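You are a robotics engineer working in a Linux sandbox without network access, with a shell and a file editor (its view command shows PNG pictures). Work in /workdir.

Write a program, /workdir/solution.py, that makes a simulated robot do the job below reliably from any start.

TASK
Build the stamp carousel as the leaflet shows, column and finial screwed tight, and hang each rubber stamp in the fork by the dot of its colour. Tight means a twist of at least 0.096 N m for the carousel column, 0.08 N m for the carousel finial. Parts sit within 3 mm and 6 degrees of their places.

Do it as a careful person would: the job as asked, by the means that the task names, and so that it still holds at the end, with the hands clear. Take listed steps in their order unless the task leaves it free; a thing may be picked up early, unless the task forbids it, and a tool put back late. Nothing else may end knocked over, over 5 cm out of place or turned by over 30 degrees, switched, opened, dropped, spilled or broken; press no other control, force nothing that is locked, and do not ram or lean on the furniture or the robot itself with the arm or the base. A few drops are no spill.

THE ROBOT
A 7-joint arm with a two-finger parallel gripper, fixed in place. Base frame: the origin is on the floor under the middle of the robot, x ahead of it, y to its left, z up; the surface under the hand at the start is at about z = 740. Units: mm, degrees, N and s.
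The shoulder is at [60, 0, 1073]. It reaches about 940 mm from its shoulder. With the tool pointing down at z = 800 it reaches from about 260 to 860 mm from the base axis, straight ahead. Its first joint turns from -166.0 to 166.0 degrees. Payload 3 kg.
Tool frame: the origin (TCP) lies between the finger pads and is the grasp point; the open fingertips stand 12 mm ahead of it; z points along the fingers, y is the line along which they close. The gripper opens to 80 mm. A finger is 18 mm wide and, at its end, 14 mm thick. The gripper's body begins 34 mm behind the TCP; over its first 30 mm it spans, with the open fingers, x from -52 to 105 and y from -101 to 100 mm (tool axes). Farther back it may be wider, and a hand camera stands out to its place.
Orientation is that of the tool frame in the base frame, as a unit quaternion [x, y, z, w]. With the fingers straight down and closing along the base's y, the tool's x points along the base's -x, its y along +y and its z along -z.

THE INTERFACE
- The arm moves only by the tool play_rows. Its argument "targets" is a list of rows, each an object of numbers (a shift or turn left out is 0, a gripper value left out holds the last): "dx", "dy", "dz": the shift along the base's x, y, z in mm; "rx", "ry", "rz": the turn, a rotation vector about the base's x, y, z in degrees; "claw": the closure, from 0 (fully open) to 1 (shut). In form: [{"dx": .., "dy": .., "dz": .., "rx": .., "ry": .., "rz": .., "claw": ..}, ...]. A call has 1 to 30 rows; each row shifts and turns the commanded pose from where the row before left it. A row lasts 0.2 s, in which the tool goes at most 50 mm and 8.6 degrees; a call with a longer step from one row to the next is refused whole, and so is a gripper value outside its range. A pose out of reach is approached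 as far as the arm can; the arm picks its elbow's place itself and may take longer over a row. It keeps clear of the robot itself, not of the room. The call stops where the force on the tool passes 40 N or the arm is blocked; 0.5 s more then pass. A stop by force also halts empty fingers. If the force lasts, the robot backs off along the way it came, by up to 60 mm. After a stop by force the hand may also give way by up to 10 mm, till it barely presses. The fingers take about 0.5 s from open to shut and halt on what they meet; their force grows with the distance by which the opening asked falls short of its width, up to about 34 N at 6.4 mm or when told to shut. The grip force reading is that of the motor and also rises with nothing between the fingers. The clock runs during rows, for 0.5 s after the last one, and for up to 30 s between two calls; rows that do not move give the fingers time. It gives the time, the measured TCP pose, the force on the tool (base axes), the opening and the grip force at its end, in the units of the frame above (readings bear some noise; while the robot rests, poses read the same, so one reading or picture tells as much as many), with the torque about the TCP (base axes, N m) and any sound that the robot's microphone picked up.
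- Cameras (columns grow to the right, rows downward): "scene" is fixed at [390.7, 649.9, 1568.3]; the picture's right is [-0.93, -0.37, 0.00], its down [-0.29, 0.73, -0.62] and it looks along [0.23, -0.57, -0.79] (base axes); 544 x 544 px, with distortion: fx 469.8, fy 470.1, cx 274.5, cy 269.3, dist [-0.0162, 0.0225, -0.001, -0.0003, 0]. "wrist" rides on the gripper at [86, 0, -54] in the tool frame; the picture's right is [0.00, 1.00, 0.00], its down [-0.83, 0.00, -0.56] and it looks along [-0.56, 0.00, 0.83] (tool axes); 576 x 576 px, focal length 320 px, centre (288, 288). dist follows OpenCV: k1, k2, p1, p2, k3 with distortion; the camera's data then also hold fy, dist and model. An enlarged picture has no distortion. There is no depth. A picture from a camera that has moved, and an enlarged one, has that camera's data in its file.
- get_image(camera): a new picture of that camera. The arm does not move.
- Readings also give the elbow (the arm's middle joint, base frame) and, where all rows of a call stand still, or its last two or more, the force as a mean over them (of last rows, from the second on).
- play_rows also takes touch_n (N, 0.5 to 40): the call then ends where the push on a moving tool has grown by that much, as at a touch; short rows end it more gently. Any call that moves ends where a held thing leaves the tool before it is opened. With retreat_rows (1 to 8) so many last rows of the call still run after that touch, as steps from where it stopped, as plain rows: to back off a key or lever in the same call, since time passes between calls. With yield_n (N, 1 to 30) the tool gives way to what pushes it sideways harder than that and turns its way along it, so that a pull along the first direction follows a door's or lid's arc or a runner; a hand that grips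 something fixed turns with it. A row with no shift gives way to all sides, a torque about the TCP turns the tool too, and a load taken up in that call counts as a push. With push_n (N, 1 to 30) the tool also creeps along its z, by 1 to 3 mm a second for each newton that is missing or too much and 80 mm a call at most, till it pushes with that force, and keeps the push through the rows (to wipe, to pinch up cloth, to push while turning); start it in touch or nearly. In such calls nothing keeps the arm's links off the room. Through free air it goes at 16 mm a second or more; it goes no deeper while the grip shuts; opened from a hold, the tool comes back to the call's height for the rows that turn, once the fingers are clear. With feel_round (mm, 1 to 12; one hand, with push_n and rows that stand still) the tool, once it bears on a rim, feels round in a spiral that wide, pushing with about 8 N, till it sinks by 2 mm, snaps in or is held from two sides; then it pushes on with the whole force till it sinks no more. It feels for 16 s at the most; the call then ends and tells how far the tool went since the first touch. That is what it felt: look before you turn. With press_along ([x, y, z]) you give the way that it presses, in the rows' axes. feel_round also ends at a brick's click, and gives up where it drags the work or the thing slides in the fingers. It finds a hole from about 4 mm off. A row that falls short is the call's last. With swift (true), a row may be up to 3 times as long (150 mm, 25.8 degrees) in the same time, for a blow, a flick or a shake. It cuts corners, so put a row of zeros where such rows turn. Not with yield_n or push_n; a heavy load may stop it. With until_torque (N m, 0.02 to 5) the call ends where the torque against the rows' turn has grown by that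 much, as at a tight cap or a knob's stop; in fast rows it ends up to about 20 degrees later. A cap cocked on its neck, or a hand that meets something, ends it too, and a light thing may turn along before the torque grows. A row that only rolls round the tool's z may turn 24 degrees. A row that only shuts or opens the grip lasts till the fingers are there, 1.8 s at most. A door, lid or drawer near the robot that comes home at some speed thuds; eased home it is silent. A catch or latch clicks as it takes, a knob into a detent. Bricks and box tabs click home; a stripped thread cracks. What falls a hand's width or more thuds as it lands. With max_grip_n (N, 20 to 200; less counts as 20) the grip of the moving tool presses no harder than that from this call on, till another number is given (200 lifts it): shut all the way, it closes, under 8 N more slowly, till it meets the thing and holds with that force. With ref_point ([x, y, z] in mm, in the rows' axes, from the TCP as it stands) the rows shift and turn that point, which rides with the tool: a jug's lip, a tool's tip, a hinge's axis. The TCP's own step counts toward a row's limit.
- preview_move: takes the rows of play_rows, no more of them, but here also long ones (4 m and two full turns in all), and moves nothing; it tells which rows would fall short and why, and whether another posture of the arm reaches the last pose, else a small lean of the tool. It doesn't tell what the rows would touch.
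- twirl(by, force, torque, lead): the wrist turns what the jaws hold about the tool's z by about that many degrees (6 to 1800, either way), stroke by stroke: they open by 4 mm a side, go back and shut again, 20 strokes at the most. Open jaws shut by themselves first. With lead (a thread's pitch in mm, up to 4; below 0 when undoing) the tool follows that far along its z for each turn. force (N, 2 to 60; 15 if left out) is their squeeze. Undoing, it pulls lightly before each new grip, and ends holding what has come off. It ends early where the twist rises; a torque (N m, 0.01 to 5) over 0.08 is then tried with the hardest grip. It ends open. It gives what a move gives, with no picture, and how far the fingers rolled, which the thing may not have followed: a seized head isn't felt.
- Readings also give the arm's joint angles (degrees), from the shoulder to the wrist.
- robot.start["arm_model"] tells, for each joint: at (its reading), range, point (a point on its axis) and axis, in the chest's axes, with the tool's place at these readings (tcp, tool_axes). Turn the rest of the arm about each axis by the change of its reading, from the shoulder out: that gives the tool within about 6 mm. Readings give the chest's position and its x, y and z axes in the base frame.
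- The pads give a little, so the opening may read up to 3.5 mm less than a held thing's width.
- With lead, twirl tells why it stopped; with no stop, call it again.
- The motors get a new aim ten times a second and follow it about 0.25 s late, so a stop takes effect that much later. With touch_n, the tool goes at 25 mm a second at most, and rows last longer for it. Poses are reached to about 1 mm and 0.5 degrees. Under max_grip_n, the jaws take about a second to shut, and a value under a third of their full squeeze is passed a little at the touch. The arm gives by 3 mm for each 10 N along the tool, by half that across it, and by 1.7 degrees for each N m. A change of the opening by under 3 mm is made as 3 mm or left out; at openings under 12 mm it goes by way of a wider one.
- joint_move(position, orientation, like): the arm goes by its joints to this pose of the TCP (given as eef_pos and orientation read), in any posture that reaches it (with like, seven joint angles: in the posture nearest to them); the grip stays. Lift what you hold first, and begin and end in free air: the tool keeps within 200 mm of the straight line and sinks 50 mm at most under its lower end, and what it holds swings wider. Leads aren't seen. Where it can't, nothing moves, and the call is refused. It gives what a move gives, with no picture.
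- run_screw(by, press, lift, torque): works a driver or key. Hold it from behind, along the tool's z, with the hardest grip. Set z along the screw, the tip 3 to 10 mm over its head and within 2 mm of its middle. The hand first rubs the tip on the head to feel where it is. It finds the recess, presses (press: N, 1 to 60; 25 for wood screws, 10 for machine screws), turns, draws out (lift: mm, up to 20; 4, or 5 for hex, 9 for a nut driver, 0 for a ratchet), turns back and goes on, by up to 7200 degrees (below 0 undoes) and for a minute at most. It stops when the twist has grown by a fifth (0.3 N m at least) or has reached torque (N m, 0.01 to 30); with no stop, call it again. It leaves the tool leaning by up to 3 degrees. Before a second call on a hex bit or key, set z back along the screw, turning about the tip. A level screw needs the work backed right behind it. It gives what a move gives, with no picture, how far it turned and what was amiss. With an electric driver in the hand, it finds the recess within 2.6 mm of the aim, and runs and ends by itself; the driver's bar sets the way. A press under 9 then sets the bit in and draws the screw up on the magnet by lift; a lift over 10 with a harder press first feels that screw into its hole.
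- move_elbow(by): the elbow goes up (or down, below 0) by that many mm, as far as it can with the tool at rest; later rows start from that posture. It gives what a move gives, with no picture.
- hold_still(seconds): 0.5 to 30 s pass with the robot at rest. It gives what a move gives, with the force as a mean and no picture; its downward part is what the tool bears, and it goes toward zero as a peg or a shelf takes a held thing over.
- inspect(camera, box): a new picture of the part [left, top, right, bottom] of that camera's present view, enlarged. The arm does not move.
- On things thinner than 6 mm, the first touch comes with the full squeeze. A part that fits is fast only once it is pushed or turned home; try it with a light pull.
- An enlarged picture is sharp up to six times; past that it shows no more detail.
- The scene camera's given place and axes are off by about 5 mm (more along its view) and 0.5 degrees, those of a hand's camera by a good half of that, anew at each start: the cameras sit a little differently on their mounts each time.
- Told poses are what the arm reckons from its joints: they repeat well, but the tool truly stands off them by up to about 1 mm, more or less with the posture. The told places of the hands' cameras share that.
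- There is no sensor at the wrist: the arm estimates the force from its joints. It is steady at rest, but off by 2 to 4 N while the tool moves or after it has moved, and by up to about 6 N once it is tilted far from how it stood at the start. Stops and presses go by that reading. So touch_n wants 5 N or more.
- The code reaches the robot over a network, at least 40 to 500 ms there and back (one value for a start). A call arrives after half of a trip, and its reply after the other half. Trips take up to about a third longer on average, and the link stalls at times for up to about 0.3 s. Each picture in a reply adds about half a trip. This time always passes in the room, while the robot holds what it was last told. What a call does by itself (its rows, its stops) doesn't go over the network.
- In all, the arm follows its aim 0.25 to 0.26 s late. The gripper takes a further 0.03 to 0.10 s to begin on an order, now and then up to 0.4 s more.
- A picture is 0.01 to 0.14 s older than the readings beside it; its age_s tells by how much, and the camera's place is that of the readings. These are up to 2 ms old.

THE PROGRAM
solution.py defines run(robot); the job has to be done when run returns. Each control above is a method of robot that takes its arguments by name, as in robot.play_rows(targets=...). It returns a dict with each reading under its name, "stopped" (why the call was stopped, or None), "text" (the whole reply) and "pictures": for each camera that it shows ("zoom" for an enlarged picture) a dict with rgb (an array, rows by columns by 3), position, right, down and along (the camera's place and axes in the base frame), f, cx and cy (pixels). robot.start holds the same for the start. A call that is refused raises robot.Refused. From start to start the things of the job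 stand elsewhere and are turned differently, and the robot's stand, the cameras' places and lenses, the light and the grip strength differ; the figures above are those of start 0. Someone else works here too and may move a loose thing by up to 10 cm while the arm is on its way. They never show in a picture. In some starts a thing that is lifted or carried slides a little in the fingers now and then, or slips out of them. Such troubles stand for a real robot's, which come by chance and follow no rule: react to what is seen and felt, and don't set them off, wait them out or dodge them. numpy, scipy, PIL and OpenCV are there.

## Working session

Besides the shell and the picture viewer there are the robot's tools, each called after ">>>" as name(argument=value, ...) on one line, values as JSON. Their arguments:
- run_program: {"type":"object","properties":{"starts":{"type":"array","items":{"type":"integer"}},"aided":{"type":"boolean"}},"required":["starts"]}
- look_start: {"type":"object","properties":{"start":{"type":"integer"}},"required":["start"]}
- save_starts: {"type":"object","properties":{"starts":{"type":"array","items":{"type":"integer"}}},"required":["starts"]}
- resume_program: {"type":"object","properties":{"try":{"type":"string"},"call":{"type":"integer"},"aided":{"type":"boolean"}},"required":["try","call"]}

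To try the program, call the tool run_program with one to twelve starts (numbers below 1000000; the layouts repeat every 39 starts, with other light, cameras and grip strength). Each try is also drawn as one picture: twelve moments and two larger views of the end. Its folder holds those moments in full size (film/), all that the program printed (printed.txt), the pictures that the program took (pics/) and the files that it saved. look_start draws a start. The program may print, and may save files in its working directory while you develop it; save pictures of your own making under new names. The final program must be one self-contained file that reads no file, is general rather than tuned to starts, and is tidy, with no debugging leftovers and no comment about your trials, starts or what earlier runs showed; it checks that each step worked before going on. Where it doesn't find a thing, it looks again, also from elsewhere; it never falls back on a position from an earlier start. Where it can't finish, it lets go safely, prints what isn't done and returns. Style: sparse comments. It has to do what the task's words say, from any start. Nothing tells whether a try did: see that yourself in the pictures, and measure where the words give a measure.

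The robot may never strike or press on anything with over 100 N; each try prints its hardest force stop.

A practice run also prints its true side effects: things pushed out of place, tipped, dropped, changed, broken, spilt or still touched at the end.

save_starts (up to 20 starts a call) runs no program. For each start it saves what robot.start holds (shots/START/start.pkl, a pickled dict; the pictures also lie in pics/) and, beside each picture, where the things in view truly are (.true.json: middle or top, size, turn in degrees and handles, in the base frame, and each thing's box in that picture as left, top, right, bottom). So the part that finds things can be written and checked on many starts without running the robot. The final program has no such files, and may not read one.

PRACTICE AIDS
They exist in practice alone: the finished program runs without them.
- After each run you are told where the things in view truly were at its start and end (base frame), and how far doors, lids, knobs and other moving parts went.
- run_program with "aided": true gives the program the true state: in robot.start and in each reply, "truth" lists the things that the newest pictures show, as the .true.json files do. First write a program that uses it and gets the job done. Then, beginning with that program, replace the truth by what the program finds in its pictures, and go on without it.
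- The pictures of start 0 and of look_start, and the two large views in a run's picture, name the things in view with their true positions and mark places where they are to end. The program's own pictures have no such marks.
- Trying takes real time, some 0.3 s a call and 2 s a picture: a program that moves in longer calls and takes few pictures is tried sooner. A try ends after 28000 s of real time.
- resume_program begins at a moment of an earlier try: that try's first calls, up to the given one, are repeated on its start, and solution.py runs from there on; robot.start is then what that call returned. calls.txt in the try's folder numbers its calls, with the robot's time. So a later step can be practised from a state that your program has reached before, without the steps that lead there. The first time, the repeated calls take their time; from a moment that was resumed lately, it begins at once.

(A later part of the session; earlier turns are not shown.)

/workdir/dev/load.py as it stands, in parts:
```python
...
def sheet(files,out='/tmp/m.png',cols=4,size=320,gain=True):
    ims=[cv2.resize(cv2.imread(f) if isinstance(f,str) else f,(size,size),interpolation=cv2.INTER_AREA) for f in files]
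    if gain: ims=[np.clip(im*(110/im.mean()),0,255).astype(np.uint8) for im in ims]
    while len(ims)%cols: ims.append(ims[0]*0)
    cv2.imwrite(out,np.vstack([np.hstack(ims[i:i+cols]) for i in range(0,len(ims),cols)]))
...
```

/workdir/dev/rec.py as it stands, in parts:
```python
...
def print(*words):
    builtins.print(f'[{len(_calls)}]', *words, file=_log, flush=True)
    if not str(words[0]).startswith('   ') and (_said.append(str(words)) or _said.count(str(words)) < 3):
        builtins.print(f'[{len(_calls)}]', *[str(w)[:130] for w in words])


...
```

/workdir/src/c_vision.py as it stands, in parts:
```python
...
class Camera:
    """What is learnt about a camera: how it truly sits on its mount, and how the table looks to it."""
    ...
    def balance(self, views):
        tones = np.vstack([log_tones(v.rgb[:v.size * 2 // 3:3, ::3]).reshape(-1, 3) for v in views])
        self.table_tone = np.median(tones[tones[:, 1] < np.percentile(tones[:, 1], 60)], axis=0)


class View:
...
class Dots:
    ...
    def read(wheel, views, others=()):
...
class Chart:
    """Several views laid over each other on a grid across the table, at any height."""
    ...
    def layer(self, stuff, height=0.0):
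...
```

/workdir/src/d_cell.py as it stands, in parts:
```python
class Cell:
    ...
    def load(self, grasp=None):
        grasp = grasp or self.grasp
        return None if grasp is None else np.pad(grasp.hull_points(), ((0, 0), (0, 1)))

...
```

>>> run_program(starts=[135,136,137,138,139,140,141,142,143,144,145,146], aided=false)

```text
start 135: the program ran to its end; ended at 1785 s after 948 calls; force stops 0; side effects: none; picture: runs/048_start135/film.png
truly, at the start (base frame, mm): carousel wheel middle [677.0, 539.0, 755.0], turned -93.0 degrees; brass collar middle [430.0, 272.0, 744.0], turned -52.0 degrees; red rubber stamp middle [547.0, -27.0, 776.0], turned -81.0 degrees; orange rubber stamp middle [645.0, 37.0, 776.0], turned -119.0 degrees; yellow rubber stamp middle [448.0, -44.0, 776.0], turned -168.0 degrees; green rubber stamp middle [605.0, -21.0, 776.0], turned -97.0 degrees; blue rubber stamp middle [759.0, 58.0, 776.0], turned -93.0 degrees; purple rubber stamp middle [779.0, -108.0, 776.0], turned -134.0 degrees; pink rubber stamp middle [453.0, -171.0, 776.0], turned -168.0 degrees; brown rubber stamp middle [596.0, -212.0, 776.0], turned 28.0 degrees; black rubber stamp middle [656.0, -103.0, 776.0], turned -125.0 degrees; white rubber stamp middle [553.0, -120.0, 776.0], turned 157.0 degrees; carousel column middle [644.0, 357.0, 757.0], turned 35.0 degrees; carousel finial middle [497.0, 546.0, 755.0], turned -168.0 degrees
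truly, at the end (base frame, mm): carousel wheel middle [660.0, 208.0, 883.0], turned 57.0 degrees; brass collar middle [660.0, 207.0, 903.0], turned -11.0 degrees; red rubber stamp middle [730.0, 163.0, 861.0], turned 58.0 degrees; orange rubber stamp middle [741.0, 212.0, 861.0], turned 93.0 degrees; yellow rubber stamp middle [724.0, 260.0, 861.0], turned 129.0 degrees; green rubber stamp middle [682.0, 287.0, 861.0], turned 165.0 degrees; blue rubber stamp middle [632.0, 284.0, 861.0], turned -159.0 degrees; purple rubber stamp middle [592.0, 252.0, 861.0], turned -123.0 degrees; pink rubber stamp middle [578.0, 204.0, 861.0], turned -87.0 degrees; brown rubber stamp middle [596.0, 157.0, 861.0], turned -51.0 degrees; black rubber stamp middle [640.0, 129.0, 861.0], turned -15.0 degrees; white rubber stamp middle [690.0, 131.0, 861.0], turned 22.0 degrees; carousel column middle [660.0, 207.0, 843.0], turned -32.0 degrees; carousel finial middle [660.0, 207.0, 923.0], turned 51.0 degrees
Trying again: the green stamp slipped out of the fingers
The carousel is built and all stamps hang.

start 136: the program ran to its end; ended at 1013 s after 578 calls; force stops 0; side effects: none; picture: runs/048_start136/film.png
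truly, at the start (base frame, mm): carousel wheel middle [275.0, 820.0, 755.0], turned -110.0 degrees; brass collar middle [450.0, 595.0, 744.0], turned 56.0 degrees; red rubber stamp middle [798.0, 325.0, 776.0], turned -82.0 degrees; orange rubber stamp middle [736.0, 376.0, 776.0], turned 99.0 degrees; yellow rubber stamp middle [440.0, 402.0, 776.0], turned 8.0 degrees; green rubber stamp middle [614.0, 326.0, 776.0], turned -5.0 degrees; blue rubber stamp middle [509.0, 361.0, 776.0], turned -42.0 degrees; purple rubber stamp middle [645.0, 472.0, 776.0], turned 122.0 degrees; pink rubber stamp middle [517.0, 181.0, 776.0], turned -83.0 degrees; brown rubber stamp middle [668.0, 371.0, 776.0], turned 134.0 degrees; black rubber stamp middle [695.0, 304.0, 776.0], turned -5.0 degrees; white rubber stamp middle [638.0, 263.0, 776.0], turned -156.0 degrees; carousel column middle [213.0, 533.0, 757.0], turned 148.0 degrees; carousel finial middle [209.0, 645.0, 755.0], turned 157.0 degrees
truly, at the end (base frame, mm): carousel wheel middle [275.0, 820.0, 755.0], turned -110.0 degrees; brass collar middle [450.0, 596.0, 744.0], turned 62.0 degrees; red rubber stamp middle [798.0, 325.0, 776.0], turned -82.0 degrees; orange rubber stamp middle [736.0, 376.0, 776.0], turned 99.0 degrees; yellow rubber stamp middle [440.0, 402.0, 776.0], turned 8.0 degrees; green rubber stamp middle [614.0, 326.0, 776.0], turned -5.0 degrees; blue rubber stamp middle [387.0, 227.0, 776.0], turned -110.0 degrees; purple rubber stamp middle [645.0, 472.0, 776.0], turned 122.0 degrees; pink rubber stamp middle [517.0, 181.0, 776.0], turned -83.0 degrees; brown rubber stamp middle [668.0, 371.0, 776.0], turned 134.0 degrees; black rubber stamp middle [695.0, 304.0, 776.0], turned -5.0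 degrees; white rubber stamp middle [638.0, 263.0, 776.0], turned -156.0 degrees; carousel column middle [500.0, 504.0, 843.0], turned -11.0 degrees; carousel finial middle [209.0, 645.0, 755.0], turned 157.0 degrees
Trying again: the collar slipped out of the fingers
Trying again: the stand is not to be seen
Trying again: the stand is not to be seen
Trying again: the stand is not to be seen
Trying again: the stand is not to be seen
Trying again: the stand is not to be seen
Trying again: the stand is not to be seen
Trying again: the stand is not to be seen
Not done: wheel, collar, finial, white stamp, black stamp, yellow stamp, orange stamp, red stamp, brown stamp, pink stamp, purple stamp, blue stamp, green stamp

start 137: the program ran to its end; ended at 1420 s after 818 calls; force stops 0; side effects: none; picture: runs/048_start137/film.png
truly, at the start (base frame, mm): carousel wheel middle [679.0, 632.0, 755.0], turned -124.0 degrees; brass collar middle [472.0, 262.0, 744.0], turned 83.0 degrees; red rubber stamp middle [540.0, 1.0, 776.0], turned -99.0 degrees; orange rubber stamp middle [653.0, -73.0, 776.0], turned -116.0 degrees; yellow rubber stamp middle [404.0, 92.0, 776.0], turned -70.0 degrees; green rubber stamp middle [672.0, 95.0, 776.0], turned 47.0 degrees; blue rubber stamp middle [494.0, 49.0, 776.0], turned -96.0 degrees; purple rubber stamp middle [717.0, -29.0, 776.0], turned 23.0 degrees; pink rubber stamp middle [622.0, -6.0, 776.0], turned -166.0 degrees; brown rubber stamp middle [531.0, -213.0, 776.0], turned -50.0 degrees; black rubber stamp middle [719.0, -171.0, 776.0], turned -61.0 degrees; white rubber stamp middle [387.0, 16.0, 776.0], turned -113.0 degrees; carousel column middle [551.0, 314.0, 815.0], turned -129.0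 degrees; carousel finial middle [431.0, 590.0, 755.0], turned 51.0 degrees; carousel foot middle [610.0, 200.0, 761.0], turned -90.0 degrees
truly, at the end (base frame, mm): carousel wheel middle [610.0, 200.0, 883.0], turned 59.0 degrees; brass collar middle [610.0, 200.0, 903.0], turned 54.0 degrees; red rubber stamp middle [679.0, 158.0, 861.0], turned 59.0 degrees; orange rubber stamp middle [693.0, 208.0, 861.0], turned 95.0 degrees; yellow rubber stamp middle [673.0, 254.0, 861.0], turned 131.0 degrees; green rubber stamp middle [630.0, 281.0, 861.0], turned 167.0 degrees; blue rubber stamp middle [580.0, 276.0, 861.0], turned -158.0 degrees; purple rubber stamp middle [540.0, 244.0, 861.0], turned -122.0 degrees; pink rubber stamp middle [528.0, 194.0, 861.0], turned -86.0 degrees; brown rubber stamp middle [549.0, 147.0, 861.0], turned -49.0 degrees; black rubber stamp middle [592.0, 121.0, 861.0], turned -13.0 degrees; white rubber stamp middle [643.0, 125.0, 861.0], turned 23.0 degrees; carousel column middle [610.0, 200.0, 843.0], turned -101.0 degrees; carousel finial middle [610.0, 200.0, 923.0], turned 45.0 degrees; carousel foot middle [610.0, 200.0, 761.0], turned -89.0 degrees
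The carousel is built and all stamps hang.

start 138: the program ran to its end; ended at 1686 s after 854 calls; force stops 0; side effects: none; picture: runs/048_start138/film.png
truly, at the start (base frame, mm): carousel wheel middle [672.0, 419.0, 755.0], turned 69.0 degrees; brass collar middle [394.0, 388.0, 744.0], turned -129.0 degrees; red rubber stamp middle [717.0, -337.0, 776.0], turned 169.0 degrees; orange rubber stamp middle [699.0, -62.0, 776.0], turned 73.0 degrees; yellow rubber stamp middle [458.0, -38.0, 776.0], turned -130.0 degrees; green rubber stamp middle [568.0, -220.0, 776.0], turned 135.0 degrees; blue rubber stamp middle [651.0, -175.0, 776.0], turned -136.0 degrees; purple rubber stamp middle [712.0, -184.0, 776.0], turned -62.0 degrees; pink rubber stamp middle [404.0, -252.0, 776.0], turned -103.0 degrees; brown rubber stamp middle [679.0, -391.0, 776.0], turned 175.0 degrees; black rubber stamp middle [597.0, -287.0, 776.0], turned 9.0 degrees; white rubber stamp middle [557.0, -65.0, 776.0], turned 115.0 degrees; carousel column middle [408.0, 181.0, 757.0], turned -158.0 degrees; carousel finial middle [397.0, 271.0, 755.0], turned 97.0 degrees; carousel foot middle [610.0, 100.0, 761.0], turned -90.0 degrees; carousel leaflet middle [946.0, 149.0, 873.0], turned -88.0 degrees
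truly, at the end (base frame, mm): carousel wheel middle [610.0, 102.0, 883.0], turned -168.0 degrees; brass collar middle [610.0, 102.0, 903.0], turned -25.0 degrees; red rubber stamp middle [594.0, 181.0, 861.0], turned -168.0 degrees; orange rubber stamp middle [550.0, 157.0, 861.0], turned -133.0 degrees; yellow rubber stamp middle [529.0, 111.0, 861.0], turned -97.0 degrees; green rubber stamp middle [539.0, 61.0, 861.0], turned -60.0 degrees; blue rubber stamp middle [577.0, 28.0, 861.0], turned -23.0 degrees; purple rubber stamp middle [627.0, 22.0, 861.0], turned 12.0 degrees; pink rubber stamp middle [670.0, 47.0, 861.0], turned 49.0 degrees; brown rubber stamp middle [692.0, 93.0, 861.0], turned 84.0 degrees; black rubber stamp middle [682.0, 143.0, 861.0], turned 120.0 degrees; white rubber stamp middle [643.0, 176.0, 861.0], turned 156.0 degrees; carousel column middle [609.0, 102.0, 843.0], turned -15.0 degrees; carousel finial middle [609.0, 102.0, 923.0], turned 32.0 degrees; carousel foot middle [609.0, 102.0, 761.0], turned -94.0 degrees; carousel leaflet middle [946.0, 149.0, 873.0], turned -88.0 degrees
The carousel is built and all stamps hang.

start 139: the program ran to its end; ended at 2042 s after 1205 calls; force stops 0; side effects: none; picture: runs/048_start139/film.png
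truly, at the start (base frame, mm): carousel wheel middle [689.0, 382.0, 755.0], turned -7.0 degrees; brass collar middle [507.0, 144.0, 744.0], turned -29.0 degrees; red rubber stamp middle [495.0, -120.0, 776.0], turned -119.0 degrees; orange rubber stamp middle [662.0, -184.0, 776.0], turned 177.0 degrees; yellow rubber stamp middle [617.0, -39.0, 776.0], turned -152.0 degrees; green rubber stamp middle [712.0, -6.0, 776.0], turned -38.0 degrees; blue rubber stamp middle [754.0, -57.0, 776.0], turned -6.0 degrees; purple rubber stamp middle [669.0, -126.0, 776.0], turned 25.0 degrees; pink rubber stamp middle [378.0, -277.0, 776.0], turned 49.0 degrees; brown rubber stamp middle [578.0, -288.0, 776.0], turned 33.0 degrees; black rubber stamp middle [512.0, -293.0, 776.0], turned -104.0 degrees; white rubber stamp middle [466.0, -51.0, 776.0], turned 69.0 degrees; carousel column middle [406.0, 201.0, 757.0], turned -88.0 degrees; carousel finial middle [540.0, 239.0, 755.0], turned 33.0 degrees; carousel foot middle [610.0, 100.0, 761.0], turned -90.0 degrees
truly, at the end (base frame, mm): carousel wheel middle [579.0, 153.0, 883.0], turned 49.0 degrees; brass collar middle [579.0, 152.0, 903.0], turned 151.0 degrees; red rubber stamp middle [640.0, 100.0, 861.0], turned 49.0 degrees; orange rubber stamp middle [660.0, 146.0, 861.0], turned 85.0 degrees; yellow rubber stamp middle [650.0, 196.0, 861.0], turned 121.0 degrees; green rubber stamp middle [612.0, 229.0, 861.0], turned 157.0 degrees; blue rubber stamp middle [561.0, 233.0, 861.0], turned -167.0 degrees; purple rubber stamp middle [517.0, 207.0, 861.0], turned -131.0 degrees; pink rubber stamp middle [498.0, 160.0, 861.0], turned -96.0 degrees; brown rubber stamp middle [509.0, 111.0, 861.0], turned -61.0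 degrees; black rubber stamp middle [548.0, 78.0, 861.0], turned -22.0 degrees; white rubber stamp middle [598.0, 73.0, 861.0], turned 14.0 degrees; carousel column middle [579.0, 153.0, 843.0], turned -12.0 degrees; carousel finial middle [579.0, 153.0, 923.0], turned -29.0 degrees; carousel foot middle [579.0, 153.0, 761.0], turned -90.0 degrees
Trying again: the yellow stamp slipped out of the fingers
Trying again: the brown stamp slipped out of the fingers
The carousel is built and all stamps hang.

start 140: the program ran to its end; ended at 1609 s after 868 calls; force stops 0; side effects: none; picture: runs/048_start140/film.png
truly, at the start (base frame, mm): carousel wheel middle [719.0, 467.0, 755.0], turned 114.0 degrees; brass collar middle [455.0, 478.0, 744.0], turned 21.0 degrees; red rubber stamp middle [575.0, -113.0, 776.0], turned 80.0 degrees; orange rubber stamp middle [684.0, -134.0, 776.0], turned 49.0 degrees; yellow rubber stamp middle [467.0, 98.0, 776.0], turned 71.0 degrees; green rubber stamp middle [609.0, 36.0, 776.0], turned -121.0 degrees; blue rubber stamp middle [693.0, 80.0, 776.0], turned -59.0 degrees; purple rubber stamp middle [820.0, 71.0, 776.0], turned -132.0 degrees; pink rubber stamp middle [393.0, -118.0, 776.0], turned -10.0 degrees; brown rubber stamp middle [564.0, -239.0, 776.0], turned 41.0 degrees; black rubber stamp middle [717.0, -222.0, 776.0], turned 102.0 degrees; white rubber stamp middle [658.0, -83.0, 776.0], turned -175.0 degrees; carousel column middle [476.0, 225.0, 757.0], turned 158.0 degrees; carousel finial middle [475.0, 329.0, 755.0], turned 9.0 degrees; carousel foot middle [660.0, 200.0, 761.0], turned -90.0 degrees
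truly, at the end (base frame, mm): carousel wheel middle [660.0, 201.0, 883.0], turned -160.0 degrees; brass collar middle [660.0, 200.0, 903.0], turned 33.0 degrees; red rubber stamp middle [632.0, 277.0, 861.0], turned -160.0 degrees; orange rubber stamp middle [592.0, 247.0, 861.0], turned -125.0 degrees; yellow rubber stamp middle [579.0, 199.0, 861.0], turned -89.0 degrees; green rubber stamp middle [595.0, 150.0, 861.0], turned -52.0 degrees; blue rubber stamp middle [637.0, 123.0, 861.0], turned -16.0 degrees; purple rubber stamp middle [688.0, 124.0, 861.0], turned 20.0 degrees; pink rubber stamp middle [728.0, 155.0, 861.0], turned 56.0 degrees; brown rubber stamp middle [743.0, 203.0, 861.0], turned 92.0 degrees; black rubber stamp middle [726.0, 251.0, 861.0], turned 127.0 degrees; white rubber stamp middle [683.0, 280.0, 861.0], turned 164.0 degrees; carousel column middle [659.0, 201.0, 843.0], turned -25.0 degrees; carousel finial middle [659.0, 201.0, 923.0], turned -84.0 degrees; carousel foot middle [659.0, 201.0, 761.0], turned -91.0 degrees
The carousel is built and all stamps hang.

start 141: the program ran to its end; ended at 1753 s after 980 calls; force stops 0; side effects: none; picture: runs/048_start141/film.png
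truly, at the start (base frame, mm): carousel wheel middle [642.0, 610.0, 755.0], turned -125.0 degrees; brass collar middle [719.0, 313.0, 744.0], turned -119.0 degrees; red rubber stamp middle [683.0, -65.0, 776.0], turned -85.0 degrees; orange rubber stamp middle [631.0, 1.0, 776.0], turned -88.0 degrees; yellow rubber stamp middle [537.0, 141.0, 776.0], turned -71.0 degrees; green rubber stamp middle [530.0, 79.0, 776.0], turned -170.0 degrees; blue rubber stamp middle [594.0, 119.0, 776.0], turned 123.0 degrees; purple rubber stamp middle [673.0, 52.0, 776.0], turned 83.0 degrees; pink rubber stamp middle [520.0, -93.0, 776.0], turned -153.0 degrees; brown rubber stamp middle [536.0, -211.0, 776.0], turned 63.0 degrees; black rubber stamp middle [664.0, -143.0, 776.0], turned -1.0 degrees; white rubber stamp middle [449.0, -33.0, 776.0], turned -66.0 degrees; carousel column middle [613.0, 421.0, 757.0], turned 175.0 degrees; carousel finial middle [480.0, 320.0, 755.0], turned -39.0 degrees
truly, at the end (base frame, mm): carousel wheel middle [610.0, 249.0, 883.0], turned -153.0 degrees; brass collar middle [610.0, 249.0, 903.0], turned 29.0 degrees; red rubber stamp middle [574.0, 322.0, 861.0], turned -153.0 degrees; orange rubber stamp middle [538.0, 287.0, 861.0], turned -119.0 degrees; yellow rubber stamp middle [530.0, 238.0, 861.0], turned -83.0 degrees; green rubber stamp middle [553.0, 192.0, 861.0], turned -46.0 degrees; blue rubber stamp middle [598.0, 169.0, 861.0], turned -9.0 degrees; purple rubber stamp middle [648.0, 176.0, 861.0], turned 27.0 degrees; pink rubber stamp middle [684.0, 212.0, 861.0], turned 63.0 degrees; brown rubber stamp middle [692.0, 262.0, 861.0], turned 99.0 degrees; black rubber stamp middle [669.0, 307.0, 861.0], turned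 136.0 degrees; white rubber stamp middle [624.0, 330.0, 861.0], turned 171.0 degrees; carousel column middle [610.0, 249.0, 843.0], turned -15.0 degrees; carousel finial middle [610.0, 249.0, 923.0], turned 104.0 degrees
The carousel is built and all stamps hang.

start 142: the program ran to its end; ended at 1590 s after 911 calls; force stops 0; side effects: none; picture: runs/048_start142/film.png
truly, at the start (base frame, mm): carousel wheel middle [607.0, 653.0, 755.0], turned 75.0 degrees; brass collar middle [450.0, 489.0, 744.0], turned -37.0 degrees; red rubber stamp middle [624.0, -33.0, 776.0], turned 108.0 degrees; orange rubber stamp middle [645.0, 79.0, 776.0], turned -128.0 degrees; yellow rubber stamp middle [381.0, 181.0, 776.0], turned -59.0 degrees; green rubber stamp middle [477.0, 143.0, 776.0], turned -170.0 degrees; blue rubber stamp middle [613.0, 158.0, 776.0], turned -172.0 degrees; purple rubber stamp middle [739.0, 226.0, 776.0], turned 48.0 degrees; pink rubber stamp middle [569.0, -29.0, 776.0], turned 3.0 degrees; brown rubber stamp middle [494.0, -155.0, 776.0], turned -168.0 degrees; black rubber stamp middle [617.0, -96.0, 776.0], turned 85.0 degrees; white rubber stamp middle [494.0, 40.0, 776.0], turned -37.0 degrees; carousel column middle [384.0, 375.0, 757.0], turned -173.0 degrees; carousel finial middle [552.0, 421.0, 755.0], turned 116.0 degrees
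truly, at the end (base frame, mm): carousel wheel middle [611.0, 299.0, 883.0], turned -150.0 degrees; brass collar middle [611.0, 299.0, 903.0], turned 169.0 degrees; red rubber stamp middle [570.0, 370.0, 861.0], turned -149.0 degrees; orange rubber stamp middle [536.0, 333.0, 861.0], turned -115.0 degrees; yellow rubber stamp middle [532.0, 283.0, 861.0], turned -80.0 degrees; green rubber stamp middle [557.0, 238.0, 861.0], turned -42.0 degrees; blue rubber stamp middle [603.0, 218.0, 861.0], turned -6.0 degrees; purple rubber stamp middle [653.0, 229.0, 861.0], turned 30.0 degrees; pink rubber stamp middle [686.0, 267.0, 861.0], turned 66.0 degrees; brown rubber stamp middle [691.0, 317.0, 861.0], turned 102.0 degrees; black rubber stamp middle [666.0, 361.0, 861.0], turned 138.0 degrees; white rubber stamp middle [618.0, 381.0, 861.0], turned 175.0 degrees; carousel column middle [610.0, 300.0, 843.0], turned -2.0 degrees; carousel finial middle [610.0, 300.0, 923.0], turned 51.0 degrees
The carousel is built and all stamps hang.

start 143: the program ran to its end; ended at 269 s after 214 calls; force stops 6, the hardest at 40 N; side effects: none; picture: runs/048_start143/film.png
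truly, at the start (base frame, mm): carousel wheel middle [749.0, 541.0, 755.0], turned 84.0 degrees; brass collar middle [582.0, 363.0, 744.0], turned 74.0 degrees; red rubber stamp middle [687.0, -78.0, 776.0], turned 179.0 degrees; orange rubber stamp middle [913.0, 20.0, 776.0], turned 177.0 degrees; yellow rubber stamp middle [600.0, 71.0, 776.0], turned 146.0 degrees; green rubber stamp middle [706.0, 51.0, 776.0], turned 83.0 degrees; blue rubber stamp middle [773.0, 5.0, 776.0], turned -139.0 degrees; purple rubber stamp middle [748.0, -51.0, 776.0], turned 31.0 degrees; pink rubber stamp middle [544.0, -88.0, 776.0], turned -113.0 degrees; brown rubber stamp middle [618.0, -174.0, 776.0], turned -14.0 degrees; black rubber stamp middle [745.0, -137.0, 776.0], turned -94.0 degrees; white rubber stamp middle [608.0, -71.0, 776.0], turned -92.0 degrees; carousel column middle [445.0, 314.0, 757.0], turned -48.0 degrees; carousel finial middle [502.0, 470.0, 755.0], turned -58.0 degrees; carousel foot middle [710.0, 200.0, 761.0], turned -90.0 degrees
truly, at the end (base frame, mm): carousel wheel middle [749.0, 541.0, 755.0], turned 84.0 degrees; brass collar middle [582.0, 363.0, 744.0], turned 74.0 degrees; red rubber stamp middle [687.0, -78.0, 776.0], turned 179.0 degrees; orange rubber stamp middle [913.0, 20.0, 776.0], turned 177.0 degrees; yellow rubber stamp middle [600.0, 71.0, 776.0], turned 146.0 degrees; green rubber stamp middle [706.0, 51.0, 776.0], turned 83.0 degrees; blue rubber stamp middle [773.0, 5.0, 776.0], turned -139.0 degrees; purple rubber stamp middle [748.0, -51.0, 776.0], turned 31.0 degrees; pink rubber stamp middle [544.0, -88.0, 776.0], turned -113.0 degrees; brown rubber stamp middle [618.0, -174.0, 776.0], turned -14.0 degrees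; black rubber stamp middle [745.0, -137.0, 776.0], turned -94.0 degrees; white rubber stamp middle [608.0, -71.0, 776.0], turned -92.0 degrees; carousel column middle [445.0, 314.0, 757.0], turned -48.0 degrees; carousel finial middle [502.0, 470.0, 755.0], turned -58.0 degrees; carousel foot middle [710.0, 200.0, 761.0], turned -90.0 degrees
Trying again: a move was cut short: the arm was blocked; the commanded pose is now the measured one
Trying again: a move was cut short: the force on the tool passed its limit at 40 N (the readings are from after the stop); the commanded pose is now the measured one
Trying again: a move was cut short: the arm was blocked; the commanded pose is now the measured one
Trying again: a move was cut short: the force on the tool passed its limit at 40 N (the readings are from after the stop); the commanded pose is now the measured one
Trying again: a move was cut short: the force on the tool passed its limit at 40 N (the readings are from after the stop); the commanded pose is now the measured one
Trying again: a move was cut short: the force on the tool passed its limit at 40 N (the readings are from after the stop); the commanded pose is now the measured one
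Trying again: a move was cut short: the force on the tool passed its limit at 40 N (the readings are from after the stop); the commanded pose is now the measured one
Trying again: a move was cut short: the force on the tool passed its limit at 40 N (the readings are from after the stop); the commanded pose is now the measured one
Not done: column, wheel, collar, finial, white stamp, black stamp, yellow stamp, orange stamp, red stamp, brown stamp, pink stamp, purple stamp, blue stamp, green stamp

start 144: the program ran to its end; ended at 1935 s after 871 calls; force stops 0; side effects: none; picture: runs/048_start144/film.png
truly, at the start (base frame, mm): carousel wheel middle [749.0, 555.0, 755.0], turned 95.0 degrees; brass collar middle [548.0, 544.0, 744.0], turned 105.0 degrees; red rubber stamp middle [597.0, -186.0, 776.0], turned -97.0 degrees; orange rubber stamp middle [759.0, -119.0, 776.0], turned -88.0 degrees; yellow rubber stamp middle [530.0, -73.0, 776.0], turned -99.0 degrees; green rubber stamp middle [705.0, 18.0, 776.0], turned -80.0 degrees; blue rubber stamp middle [549.0, 19.0, 776.0], turned 51.0 degrees; purple rubber stamp middle [832.0, 47.0, 776.0], turned 158.0 degrees; pink rubber stamp middle [607.0, -127.0, 776.0], turned -161.0 degrees; brown rubber stamp middle [536.0, -199.0, 776.0], turned -171.0 degrees; black rubber stamp middle [674.0, -137.0, 776.0], turned -58.0 degrees; white rubber stamp middle [468.0, -153.0, 776.0], turned -129.0 degrees; carousel column middle [420.0, 182.0, 757.0], turned -16.0 degrees; carousel finial middle [492.0, 253.0, 755.0], turned -54.0 degrees; carousel foot middle [660.0, 150.0, 761.0], turned -90.0 degrees
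truly, at the end (base frame, mm): carousel wheel middle [660.0, 157.0, 883.0], turned -163.0 degrees; brass collar middle [660.0, 157.0, 903.0], turned -14.0 degrees; red rubber stamp middle [636.0, 235.0, 861.0], turned -163.0 degrees; orange rubber stamp middle [595.0, 207.0, 861.0], turned -128.0 degrees; yellow rubber stamp middle [579.0, 160.0, 861.0], turned -93.0 degrees; green rubber stamp middle [593.0, 111.0, 861.0], turned -55.0 degrees; blue rubber stamp middle [632.0, 80.0, 861.0], turned -20.0 degrees; purple rubber stamp middle [684.0, 78.0, 861.0], turned 17.0 degrees; pink rubber stamp middle [725.0, 108.0, 861.0], turned 52.0 degrees; brown rubber stamp middle [742.0, 155.0, 861.0], turned 89.0 degrees; black rubber stamp middle [728.0, 204.0, 861.0], turned 125.0 degrees; white rubber stamp middle [687.0, 234.0, 861.0], turned 160.0 degrees; carousel column middle [659.0, 157.0, 843.0], turned -6.0 degrees; carousel finial middle [659.0, 157.0, 923.0], turned -152.0 degrees; carousel foot middle [659.0, 157.0, 761.0], turned -95.0 degrees
The carousel is built and all stamps hang.

start 145: the program ran to its end; ended at 1605 s after 862 calls; force stops 0; side effects: none; picture: runs/048_start145/film.png
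truly, at the start (base frame, mm): carousel wheel middle [409.0, 702.0, 755.0], turned -6.0 degrees; brass collar middle [232.0, 466.0, 744.0], turned -146.0 degrees; red rubber stamp middle [688.0, 98.0, 776.0], turned 25.0 degrees; orange rubber stamp middle [797.0, 190.0, 776.0], turned -29.0 degrees; yellow rubber stamp middle [618.0, 139.0, 776.0], turned 16.0 degrees; green rubber stamp middle [599.0, 215.0, 776.0], turned -156.0 degrees; blue rubber stamp middle [764.0, 246.0, 776.0], turned 43.0 degrees; purple rubber stamp middle [915.0, 245.0, 776.0], turned 37.0 degrees; pink rubber stamp middle [819.0, 116.0, 776.0], turned -10.0 degrees; brown rubber stamp middle [779.0, -5.0, 776.0], turned -21.0 degrees; black rubber stamp middle [934.0, 184.0, 776.0], turned 168.0 degrees; white rubber stamp middle [590.0, 43.0, 776.0], turned 149.0 degrees; carousel column middle [429.0, 386.0, 757.0], turned -43.0 degrees; carousel finial middle [318.0, 253.0, 755.0], turned 81.0 degrees
truly, at the end (base frame, mm): carousel wheel middle [643.0, 362.0, 883.0], turned 70.0 degrees; brass collar middle [643.0, 362.0, 903.0], turned 171.0 degrees; red rubber stamp middle [721.0, 335.0, 861.0], turned 71.0 degrees; orange rubber stamp middle [723.0, 386.0, 861.0], turned 106.0 degrees; yellow rubber stamp middle [694.0, 428.0, 861.0], turned 143.0 degrees; green rubber stamp middle [646.0, 444.0, 861.0], turned 179.0 degrees; blue rubber stamp middle [597.0, 429.0, 861.0], turned -146.0 degrees; purple rubber stamp middle [566.0, 391.0, 861.0], turned -110.0 degrees; pink rubber stamp middle [565.0, 340.0, 861.0], turned -74.0 degrees; brown rubber stamp middle [594.0, 298.0, 861.0], turned -38.0 degrees; black rubber stamp middle [641.0, 281.0, 861.0], turned -1.0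 degrees; white rubber stamp middle [690.0, 295.0, 861.0], turned 36.0 degrees; carousel column middle [643.0, 362.0, 843.0], turned -37.0 degrees; carousel finial middle [643.0, 362.0, 923.0], turned 56.0 degrees
The carousel is built and all stamps hang.

start 146: the program ran to its end; ended at 1977 s after 906 calls; force stops 0; side effects: none; picture: runs/048_start146/film.png
truly, at the start (base frame, mm): carousel wheel middle [593.0, 541.0, 755.0], turned -68.0 degrees; brass collar middle [797.0, 254.0, 744.0], turned 62.0 degrees; red rubber stamp middle [736.0, -121.0, 776.0], turned -112.0 degrees; orange rubber stamp middle [612.0, -85.0, 776.0], turned -113.0 degrees; yellow rubber stamp middle [428.0, 45.0, 776.0], turned 20.0 degrees; green rubber stamp middle [727.0, -51.0, 776.0], turned -60.0 degrees; blue rubber stamp middle [711.0, 56.0, 776.0], turned -28.0 degrees; purple rubber stamp middle [797.0, -57.0, 776.0], turned -37.0 degrees; pink rubber stamp middle [467.0, -115.0, 776.0], turned -25.0 degrees; brown rubber stamp middle [673.0, -125.0, 776.0], turned 33.0 degrees; black rubber stamp middle [580.0, -237.0, 776.0], turned 17.0 degrees; white rubber stamp middle [478.0, -32.0, 776.0], turned 14.0 degrees; carousel column middle [503.0, 164.0, 757.0], turned -95.0 degrees; carousel finial middle [590.0, 315.0, 755.0], turned 64.0 degrees; carousel foot middle [660.0, 200.0, 761.0], turned -90.0 degrees
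truly, at the end (base frame, mm): carousel wheel middle [660.0, 202.0, 883.0], turned 57.0 degrees; brass collar middle [660.0, 202.0, 903.0], turned 57.0 degrees; red rubber stamp middle [730.0, 158.0, 861.0], turned 58.0 degrees; orange rubber stamp middle [743.0, 207.0, 861.0], turned 94.0 degrees; yellow rubber stamp middle [724.0, 255.0, 861.0], turned 130.0 degrees; green rubber stamp middle [682.0, 282.0, 861.0], turned 165.0 degrees; blue rubber stamp middle [631.0, 278.0, 861.0], turned -160.0 degrees; purple rubber stamp middle [592.0, 246.0, 861.0], turned -123.0 degrees; pink rubber stamp middle [578.0, 198.0, 861.0], turned -87.0 degrees; brown rubber stamp middle [597.0, 151.0, 861.0], turned -51.0 degrees; black rubber stamp middle [640.0, 123.0, 861.0], turned -15.0 degrees; white rubber stamp middle [690.0, 126.0, 861.0], turned 23.0 degrees; carousel column middle [660.0, 201.0, 843.0], turned -27.0 degrees; carousel finial middle [660.0, 201.0, 923.0], turned -71.0 degrees; carousel foot middle [660.0, 201.0, 761.0], turned -93.0 degrees
Trying again: the column slipped out of the fingers
Trying again: the collar slipped out of the fingers
The carousel is built and all stamps hang.
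```

```bash
cd /workdir; ls runs/048_start143 runs/048_start136; head -c 7000 runs/048_start143/calls.txt; ls runs/048_start143/pics | head -60
```

```text
runs/048_start136:
calls.txt
film
film.png
pics
printed.txt
solution.py

runs/048_start143:
calls.txt
film
film.png
pics
printed.txt
solution.py
1 1.8 s joint_move
2 3.0 s hold_still
3 3.3 s get_image
4 5.2 s joint_move
5 6.4 s hold_still
6 6.6 s get_image
7 9.2 s joint_move
8 10.4 s hold_still
9 10.7 s get_image
10 12.5 s joint_move
11 13.7 s hold_still
12 13.9 s get_image
13 15.7 s joint_move
14 16.9 s hold_still
15 17.2 s get_image
16 20.3 s joint_move
17 23.1 s joint_move
18 24.4 s hold_still
19 24.6 s get_image
20 26.6 s joint_move
21 27.9 s hold_still
22 28.1 s get_image
23 30.0 s joint_move
24 31.2 s hold_still
25 31.5 s get_image
26 34.1 s joint_move
27 35.3 s hold_still
28 35.5 s get_image
29 37.3 s joint_move
30 38.5 s hold_still
31 38.8 s get_image
32 41.9 s joint_move
33 43.1 s hold_still
34 43.4 s get_image
35 46.0 s joint_move
36 47.2 s hold_still
37 47.4 s get_image
38 49.2 s joint_move
39 50.5 s hold_still
40 50.7 s get_image
41 52.6 s joint_move
42 53.9 s hold_still
43 54.1 s get_image
44 56.0 s joint_move
45 59.0 s joint_move
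46 60.2 s hold_still
47 60.5 s get_image
48 62.5 s joint_move
49 63.7 s hold_still
50 63.9 s get_image
51 65.9 s joint_move
52 67.1 s hold_still
53 67.3 s get_image
54 69.3 s joint_move
55 70.5 s hold_still
56 70.8 s get_image
57 72.7 s joint_move
58 73.9 s hold_still
59 74.2 s get_image
60 76.7 s joint_move
61 77.9 s hold_still
62 78.1 s get_image
63 79.9 s joint_move
64 81.2 s hold_still
65 81.4 s get_image
66 83.3 s joint_move
67 84.6 s hold_still
68 84.8 s get_image
69 86.6 s joint_move
70 87.9 s hold_still
71 88.1 s get_image
72 90.7 s joint_move
73 92.9 s joint_move
74 94.2 s hold_still
75 94.4 s get_image
76 96.4 s joint_move
77 97.6 s hold_still
78 97.9 s get_image
79 99.6 s joint_move
80 100.9 s hold_still
81 101.1 s get_image
82 103.1 s joint_move
83 104.3 s hold_still
84 104.5 s get_image
85 106.5 s joint_move
86 107.7 s hold_still
87 107.9 s get_image
88 110.4 s joint_move
89 111.7 s hold_still
90 111.9 s get_image
91 114.5 s joint_move
92 115.7 s hold_still
93 115.9 s get_image
94 117.9 s joint_move
95 119.1 s hold_still
96 119.4 s get_image
97 121.9 s joint_move
98 123.2 s hold_still
99 123.4 s get_image
100 125.2 s joint_move
101 128.2 s joint_move
102 129.5 s hold_still
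103 129.7 s get_image
104 131.6 s joint_move
105 132.8 s hold_still
106 133.0 s get_image
107 135.0 s joint_move
108 136.2 s hold_still
109 136.4 s get_image
110 138.2 s joint_move
111 139.5 s hold_still
112 139.7 s get_image
113 141.6 s joint_move
114 142.8 s hold_still
115 143.1 s get_image
116 145.5 s joint_move
117 146.7 s hold_still
118 146.9 s get_image
119 148.7 s joint_move
120 150.0 s hold_still
121 150.2 s get_image
122 152.0 s joint_move
123 153.2 s hold_still
124 153.5 s get_image
125 156.0 s joint_move
126 157.2 s hold_still
127 157.5 s get_image
128 159.3 s joint_move
129 162.3 s joint_move
130 163.6 s hold_still
131 163.8 s get_image
132 165.8 s joint_move
133 167.0 s hold_still
134 167.3 s get_image
135 169.1 s joint_move
136 170.3 s hold_still
137 170.5 s get_image
138 172.3 s joint_move
139 173.6 s hold_still
140 173.8 s get_image
141 175.6 s joint_move
142 176.8 s hold_still
143 177.0 s get_image
144 179.4 s joint_move
145 180.6 s hold_still
146 180.9 s get_image
147 183.4 s joint_move
148 184.7 s hold_still
149 184.9 s get_image
150 186.7 s joint_move
151 187.9 s hold_still
152 188.2 s get_image
153 190.7 s joint_move
154 192.0 s hold_still
155 192.2 s get_image
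156 194.0 s joint_move
157 197.1 s joint_move
158 198.3 s hold_still
159 198.5 s get_image
160 200.4 s joint_move
161 201.6 s hold_still
162 201.9 s get_image
163 203.6 s joint_move
164 204.9 s hold_still
165 205.1 s get_image
166 206.9 s joint_move
167 208.2 s hold_still
168 208.4 s get_image
169 210.3 s joint_move
170 211.5 s hold_still
171 211.8 s get_image
172 214.3 s joint_move
173 215.5 s hold_still
174 215.8 s get_image
175 218.3 s joint_move
176 219.5 s hold_still
177 219.8 s get_image
178 221.7 s joint_move
179 223.0 s hold_still
180 223.2 s get_image
181 225.1 s joint_move
182 226.4 s hold_still
183 226.6 s get_image
184 228.4 s joint_move
185 231.5 s joint_move
186 232.7 s hold_still
187 232.9 s get_image
188 234.8 s joint_move
189 236.0 s hold_still
190 236.3 s get_image
191 238.2 s joint_move
192 239.4 s hold_still
193 239.7 s get_image
194 241.5 s joint_move
195 242.7 s hold_still
196 242.9 s get_image
197 244.8 s joint_move
198 246.1 s hold_still
199 246.3 s get_image
200 249.4 s joint_move
201 250.7 s hold_still
202 250.9 s get_image
203 252.7 s joint_move
204 253.9 s hold_still
205 254.2 s get_image
206 256.7 s joint_move
207 258.0 s hold_still
208 258.2 s get_image
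209 260.0 s joint_move
210 261.2 s hold_still
211 261.5 s get_image
212 263.3 s joint_move
213 266.3 s joint_move
214 269.2 s joint_move
000_scene.json
000_scene.png
000_wrist.json
000_wrist.png
003_wrist.json
003_wrist.png
007_wrist.json
007_wrist.png
011_wrist.json
011_wrist.png
014_wrist.json
014_wrist.png
018_wrist.json
018_wrist.png
023_wrist.json
023_wrist.png
026_wrist.json
026_wrist.png
030_wrist.json
030_wrist.png
034_wrist.json
034_wrist.png
037_wrist.json
037_wrist.png
041_wrist.json
041_wrist.png
045_wrist.json
045_wrist.png
048_wrist.json
048_wrist.png
052_wrist.json
052_wrist.png
057_wrist.json
057_wrist.png
060_wrist.json
060_wrist.png
064_wrist.json
064_wrist.png
067_wrist.json
067_wrist.png
071_wrist.json
071_wrist.png
075_wrist.json
075_wrist.png
078_wrist.json
078_wrist.png
082_wrist.json
082_wrist.png
085_wrist.json
085_wrist.png
090_wrist.json
090_wrist.png
094_wrist.json
094_wrist.png
097_wrist.json
097_wrist.png
101_wrist.json
101_wrist.png
104_wrist.json
104_wrist.png
```

View /workdir/runs/048_start143/film.png

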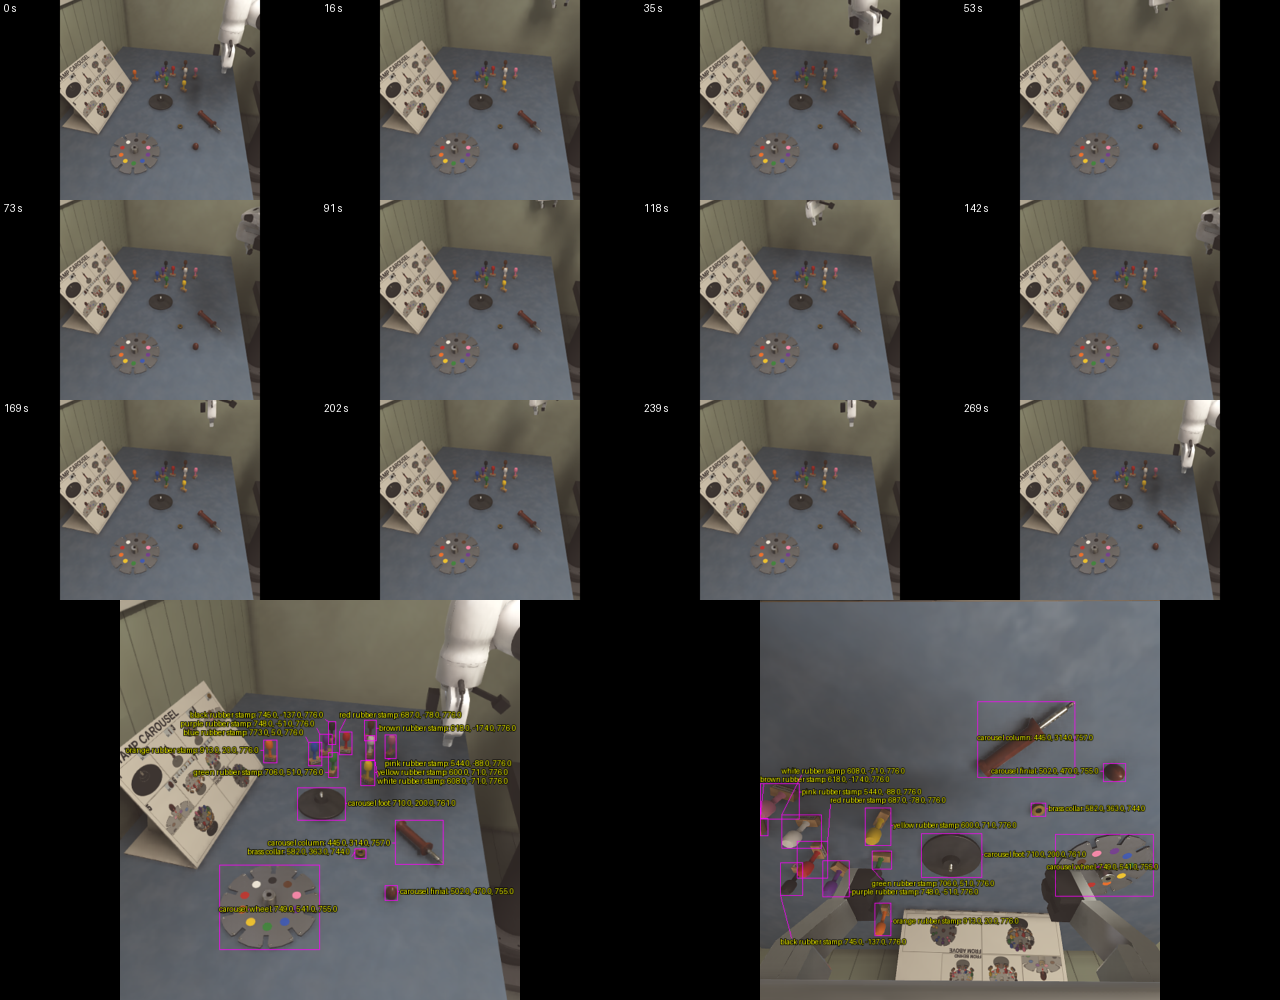

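```bash
cd /workdir && export OMP_NUM_THREADS=1 && python3 - <<'E'
import json,glob,numpy as np
for f in sorted(glob.glob('runs/048_start143/pics/*wrist.json'))[:14]:
    d=json.load(open(f)); print(f[-16:], np.round(d['position']), np.round(np.degrees(np.arctan2(d['position'][1],d['position'][0]-60))))
print(d.keys())
E
ls shots | head -80; cat dev/rec.py; ls dev
```

```text
s/000_wrist.json [ 344.  224. 1072.] 38.0
s/003_wrist.json [ 282.  285. 1195.] 52.0
s/007_wrist.json [ 385.  159. 1195.] 26.0
s/011_wrist.json [4.220e+02 1.000e+00 1.195e+03] 0.0
s/014_wrist.json [ 384. -158. 1195.] -26.0
s/018_wrist.json [ 282. -284. 1195.] -52.0
s/023_wrist.json [ 283. -286. 1196.] -52.0
s/026_wrist.json [ 385. -158. 1196.] -26.0
s/030_wrist.json [ 422.    0. 1195.] 0.0
s/034_wrist.json [ 385.  158. 1195.] 26.0
s/037_wrist.json [ 282.  285. 1194.] 52.0
s/041_wrist.json [ 502.  358. 1148.] 39.0
s/045_wrist.json [ 614.  129. 1148.] 13.0
s/048_wrist.json [ 614. -127. 1148.] -13.0
dict_keys(['position', 'right', 'down', 'along', 'f', 'cx', 'cy', 'age_s'])
0
1
10
11
12
13
14
15
16
17
18
19
2
20
21
22
23
24
25
26
27
28
29
3
30
31
32
33
34
35
36
37
38
4
5
6
7
8
9


import builtins, time
CAP, _t0 = 2400, time.time()
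class Capped(BaseException): pass
_log = open('log.txt', 'w')
_calls = []
_said = []


def print(*words):
    builtins.print(f'[{len(_calls)}]', *words, file=_log, flush=True)
    if not str(words[0]).startswith('   ') and (_said.append(str(words)) or _said.count(str(words)) < 3):
        builtins.print(f'[{len(_calls)}]', *[str(w)[:130] for w in words])


class Recorder:
    def __init__(self, robot):
        self.robot, self.start, self.Refused = robot, robot.start, robot.Refused
        self.truth = {t['name']: t for t in robot.start.get('truth', [])}
        self.out = open('calls.pkl', 'wb')
        self.put(('start', {}, robot.start))

    def put(self, item):
        import pickle
        name, kw, r = item
        if isinstance(r, dict):
            r = dict(r)
            if name != 'start':
                r['pictures'] = {c: {k: v for k, v in p.items() if k != 'rgb'} for c, p in r['pictures'].items()}
                _calls.append(name)
        else:
            _calls.append(name)
        pickle.dump((name, kw, r), self.out); self.out.flush()

    def __getattr__(self, name):
        def call(**kw):
            if len(_calls) > CAP or time.time() - _t0 > 10000: raise Capped()
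            try:
                r = (inject(self, name, kw) if 'inject' in globals() else None) or getattr(self.robot, name)(**kw)
            except self.robot.Refused as e:
                self.put((name, kw, str(e))); print('   refused', name, e); raise
            self.put((name, kw, r))
            for t in r.get('truth', []): self.truth[t['name']] = t
            for k in r:
                if 'sound' in k or 'hear' in k: print('SOUND', k, r[k])
            return r
        return call


def verdict(T):
    c = np.array(T['carousel finial']['centre'])
    print('V', ' '.join(f"{k.split()[1][:3]} {T[k]['centre'][2]:.0f}/{np.hypot(*(np.array(T[k]['centre']) - c)[:2]):.0f}" for k in
                        ('carousel column', 'carousel wheel', 'brass collar', 'carousel finial') if k in T))
    rows = []
    for colour in PAINTS:
        if colour + ' rubber stamp' not in T: continue
        t = T[colour + ' rubber stamp']; d = np.array(t['centre']) - c
        rows.append((np.hypot(*d[:2]), t['centre'][2], wrap(t['yaw'] - 90 - bearing(d)), t['tilt'], (bearing(d) - T['carousel wheel']['yaw']) % 360 / 36))
    rows = np.array(rows)
    print('V r %.1f..%.1f z %d..%d yaw %.0f..%.0f tilt %d' % (*rows[:, 0][[rows[:, 0].argmin(), rows[:, 0].argmax()]], rows[:, 1].min(), rows[:, 1].max(), rows[:, 2].min(), rows[:, 2].max(), rows[:, 3].max()),
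          'forks', ' '.join('%.1f' % v for v in rows[:, 4]))
    print('   radii', rows[:, 0], rows[:, 2])


np.set_printoptions(precision=2, suppress=True, linewidth=200)
_run = globals().get('run')


def run(robot):
    global _t0
    _t0 = time.time()
    rec, t0 = Recorder(robot), time.process_time()
    try:
        (globals().get('experiment') or _run)(rec)
        if rec.truth:
            rec.get_image(camera='scene')
            verdict(rec.truth)
    except Capped:
        print('CAPPED')
    finally:
        rec.out.close()
        print('cpu', round(time.process_time() - t0), 'calls', len(_calls))


def revive(robot, name):
    import pickle
    S = pickle.load(open(f'/workdir/dev/state_{name}.pkl', 'rb'))
    robot.start = S['start']
    job = Job(robot)
    job.hand.note(robot.hold_still(seconds=0.5))
    for part in job.parts:
        vars(part).update(S['parts'][part.name])
    job.dots = Dots.__new__(Dots); vars(job.dots).update(S['dots']); vars(job.camera).update(S['camera'])
    job.table, job.top, job.undone, job.home = S['table'], S['top'], S['undone'], S['home']
    if S['held']:
        job.held = next(p for p in job.parts if p.name == S['held']); job.grasp = job.held.at(*S['grasp'])
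    return job
audit.py
ba.pkl
ba.py
check_end.py
col.py
creep.py
crosses.py
ed.py
exp.py
exp_tight.py
first_018_start27.pkl
first_018_start28.pkl
first_019_start10.pkl
first_019_start8.pkl
first_021_start11.pkl
first_021_start13.pkl
first_021_start14.pkl
first_021_start15.pkl
first_021_start37.pkl
first_022_start16.pkl
first_022_start18.pkl
first_022_start21.pkl
first_022_start22.pkl
first_022_start23.pkl
first_034_start12.pkl
first_034_start24.pkl
first_034_start25.pkl
first_034_start29.pkl
first_034_start30.pkl
first_034_start31.pkl
first_034_start32.pkl
first_034_start38.pkl
first_035_start33.pkl
first_035_start34.pkl
first_035_start35.pkl
first_035_start36.pkl
first_035_start39.pkl
first_035_start40.pkl
first_035_start41.pkl
first_035_start42.pkl
first_035_start43.pkl
first_035_start44.pkl
first_035_start45.pkl
first_035_start46.pkl
firsts.py
fits013.pkl
geo.py
hand.py
hyb.json
hyb.py
hybset.py
inj.py
inj2.py
inj3.py
inj4.py
kin.py
leaf.py
load.py
mc.py
mk.sh
old
plan.py
rec.py
replay.py
see.py
slips.py
state.py
state_016_start28_734.pkl
t_cross.py
t_det.py
t_loc.py
under.py
world.py
yaws.py
```

>>> save_starts(starts=[143,136])

```text
shots/143: start.pkl, pics/000_scene.true.json, pics/000_wrist.true.json
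shots/136: start.pkl, pics/000_scene.true.json, pics/000_wrist.true.json
```

```bash
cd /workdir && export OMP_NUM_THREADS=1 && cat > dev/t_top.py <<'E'
exec(open('/workdir/dev/load.py').read())
import sys
def first_top(s):
    S=pickle.load(open(f'/workdir/shots/{s}/start.pkl','rb'))
    P=S['pictures']; views=[View(P['scene'],Camera()),View(P['wrist'],Camera(),S['width'])]
    for v in views: v.camera.balance([v])
    ch=Chart(views,740,(-500,-1100),(1300,1100))
    return S,views,ch,ch.top()
def draw(ch,top):
    lay=ch.layer('table'); im=cv2.cvtColor(np.uint8(np.clip(lay,0,1)*255),cv2.COLOR_GRAY2BGR)
    cv2.polylines(im,[((top-ch.low)/3).astype(np.int32)],True,(0,0,255),2)
    cv2.circle(im,tuple(((np.array([60,0])-ch.low)/3).astype(int).tolist()),8,(0,255,0),-1)
    return im[::-1]
if __name__=='__main__':
    ims=[]
    for s in sys.argv[1:]:
        S,views,ch,top=first_top(s)
        print(s,top.min(0),top.max(0),[v.camera.table_tone for v in views])
        ims+= [views[0].rgb[...,::-1],views[1].rgb[...,::-1],draw(ch,top)]
    sheet(ims,cols=3,size=420,gain=False)
E
python3 dev/t_top.py 143 26 136
```

```text
143 [  124. -1100.] [1168.  787.] [array([ 4.67, -0.02, -0.  ], dtype=float32), array([ 4.79, -0.06, -0.01], dtype=float32)]
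26 [  181. -1100.] [1153.  808.] [array([ 4.66, -0.  , -0.02], dtype=float32), array([ 4.65, -0.17, -0.01], dtype=float32)]
136 [-221. -263.] [1243. 1096.] [array([ 4.57, -0.05,  0.02], dtype=float32), array([ 4.68, -0.02,  0.02], dtype=float32)]
```

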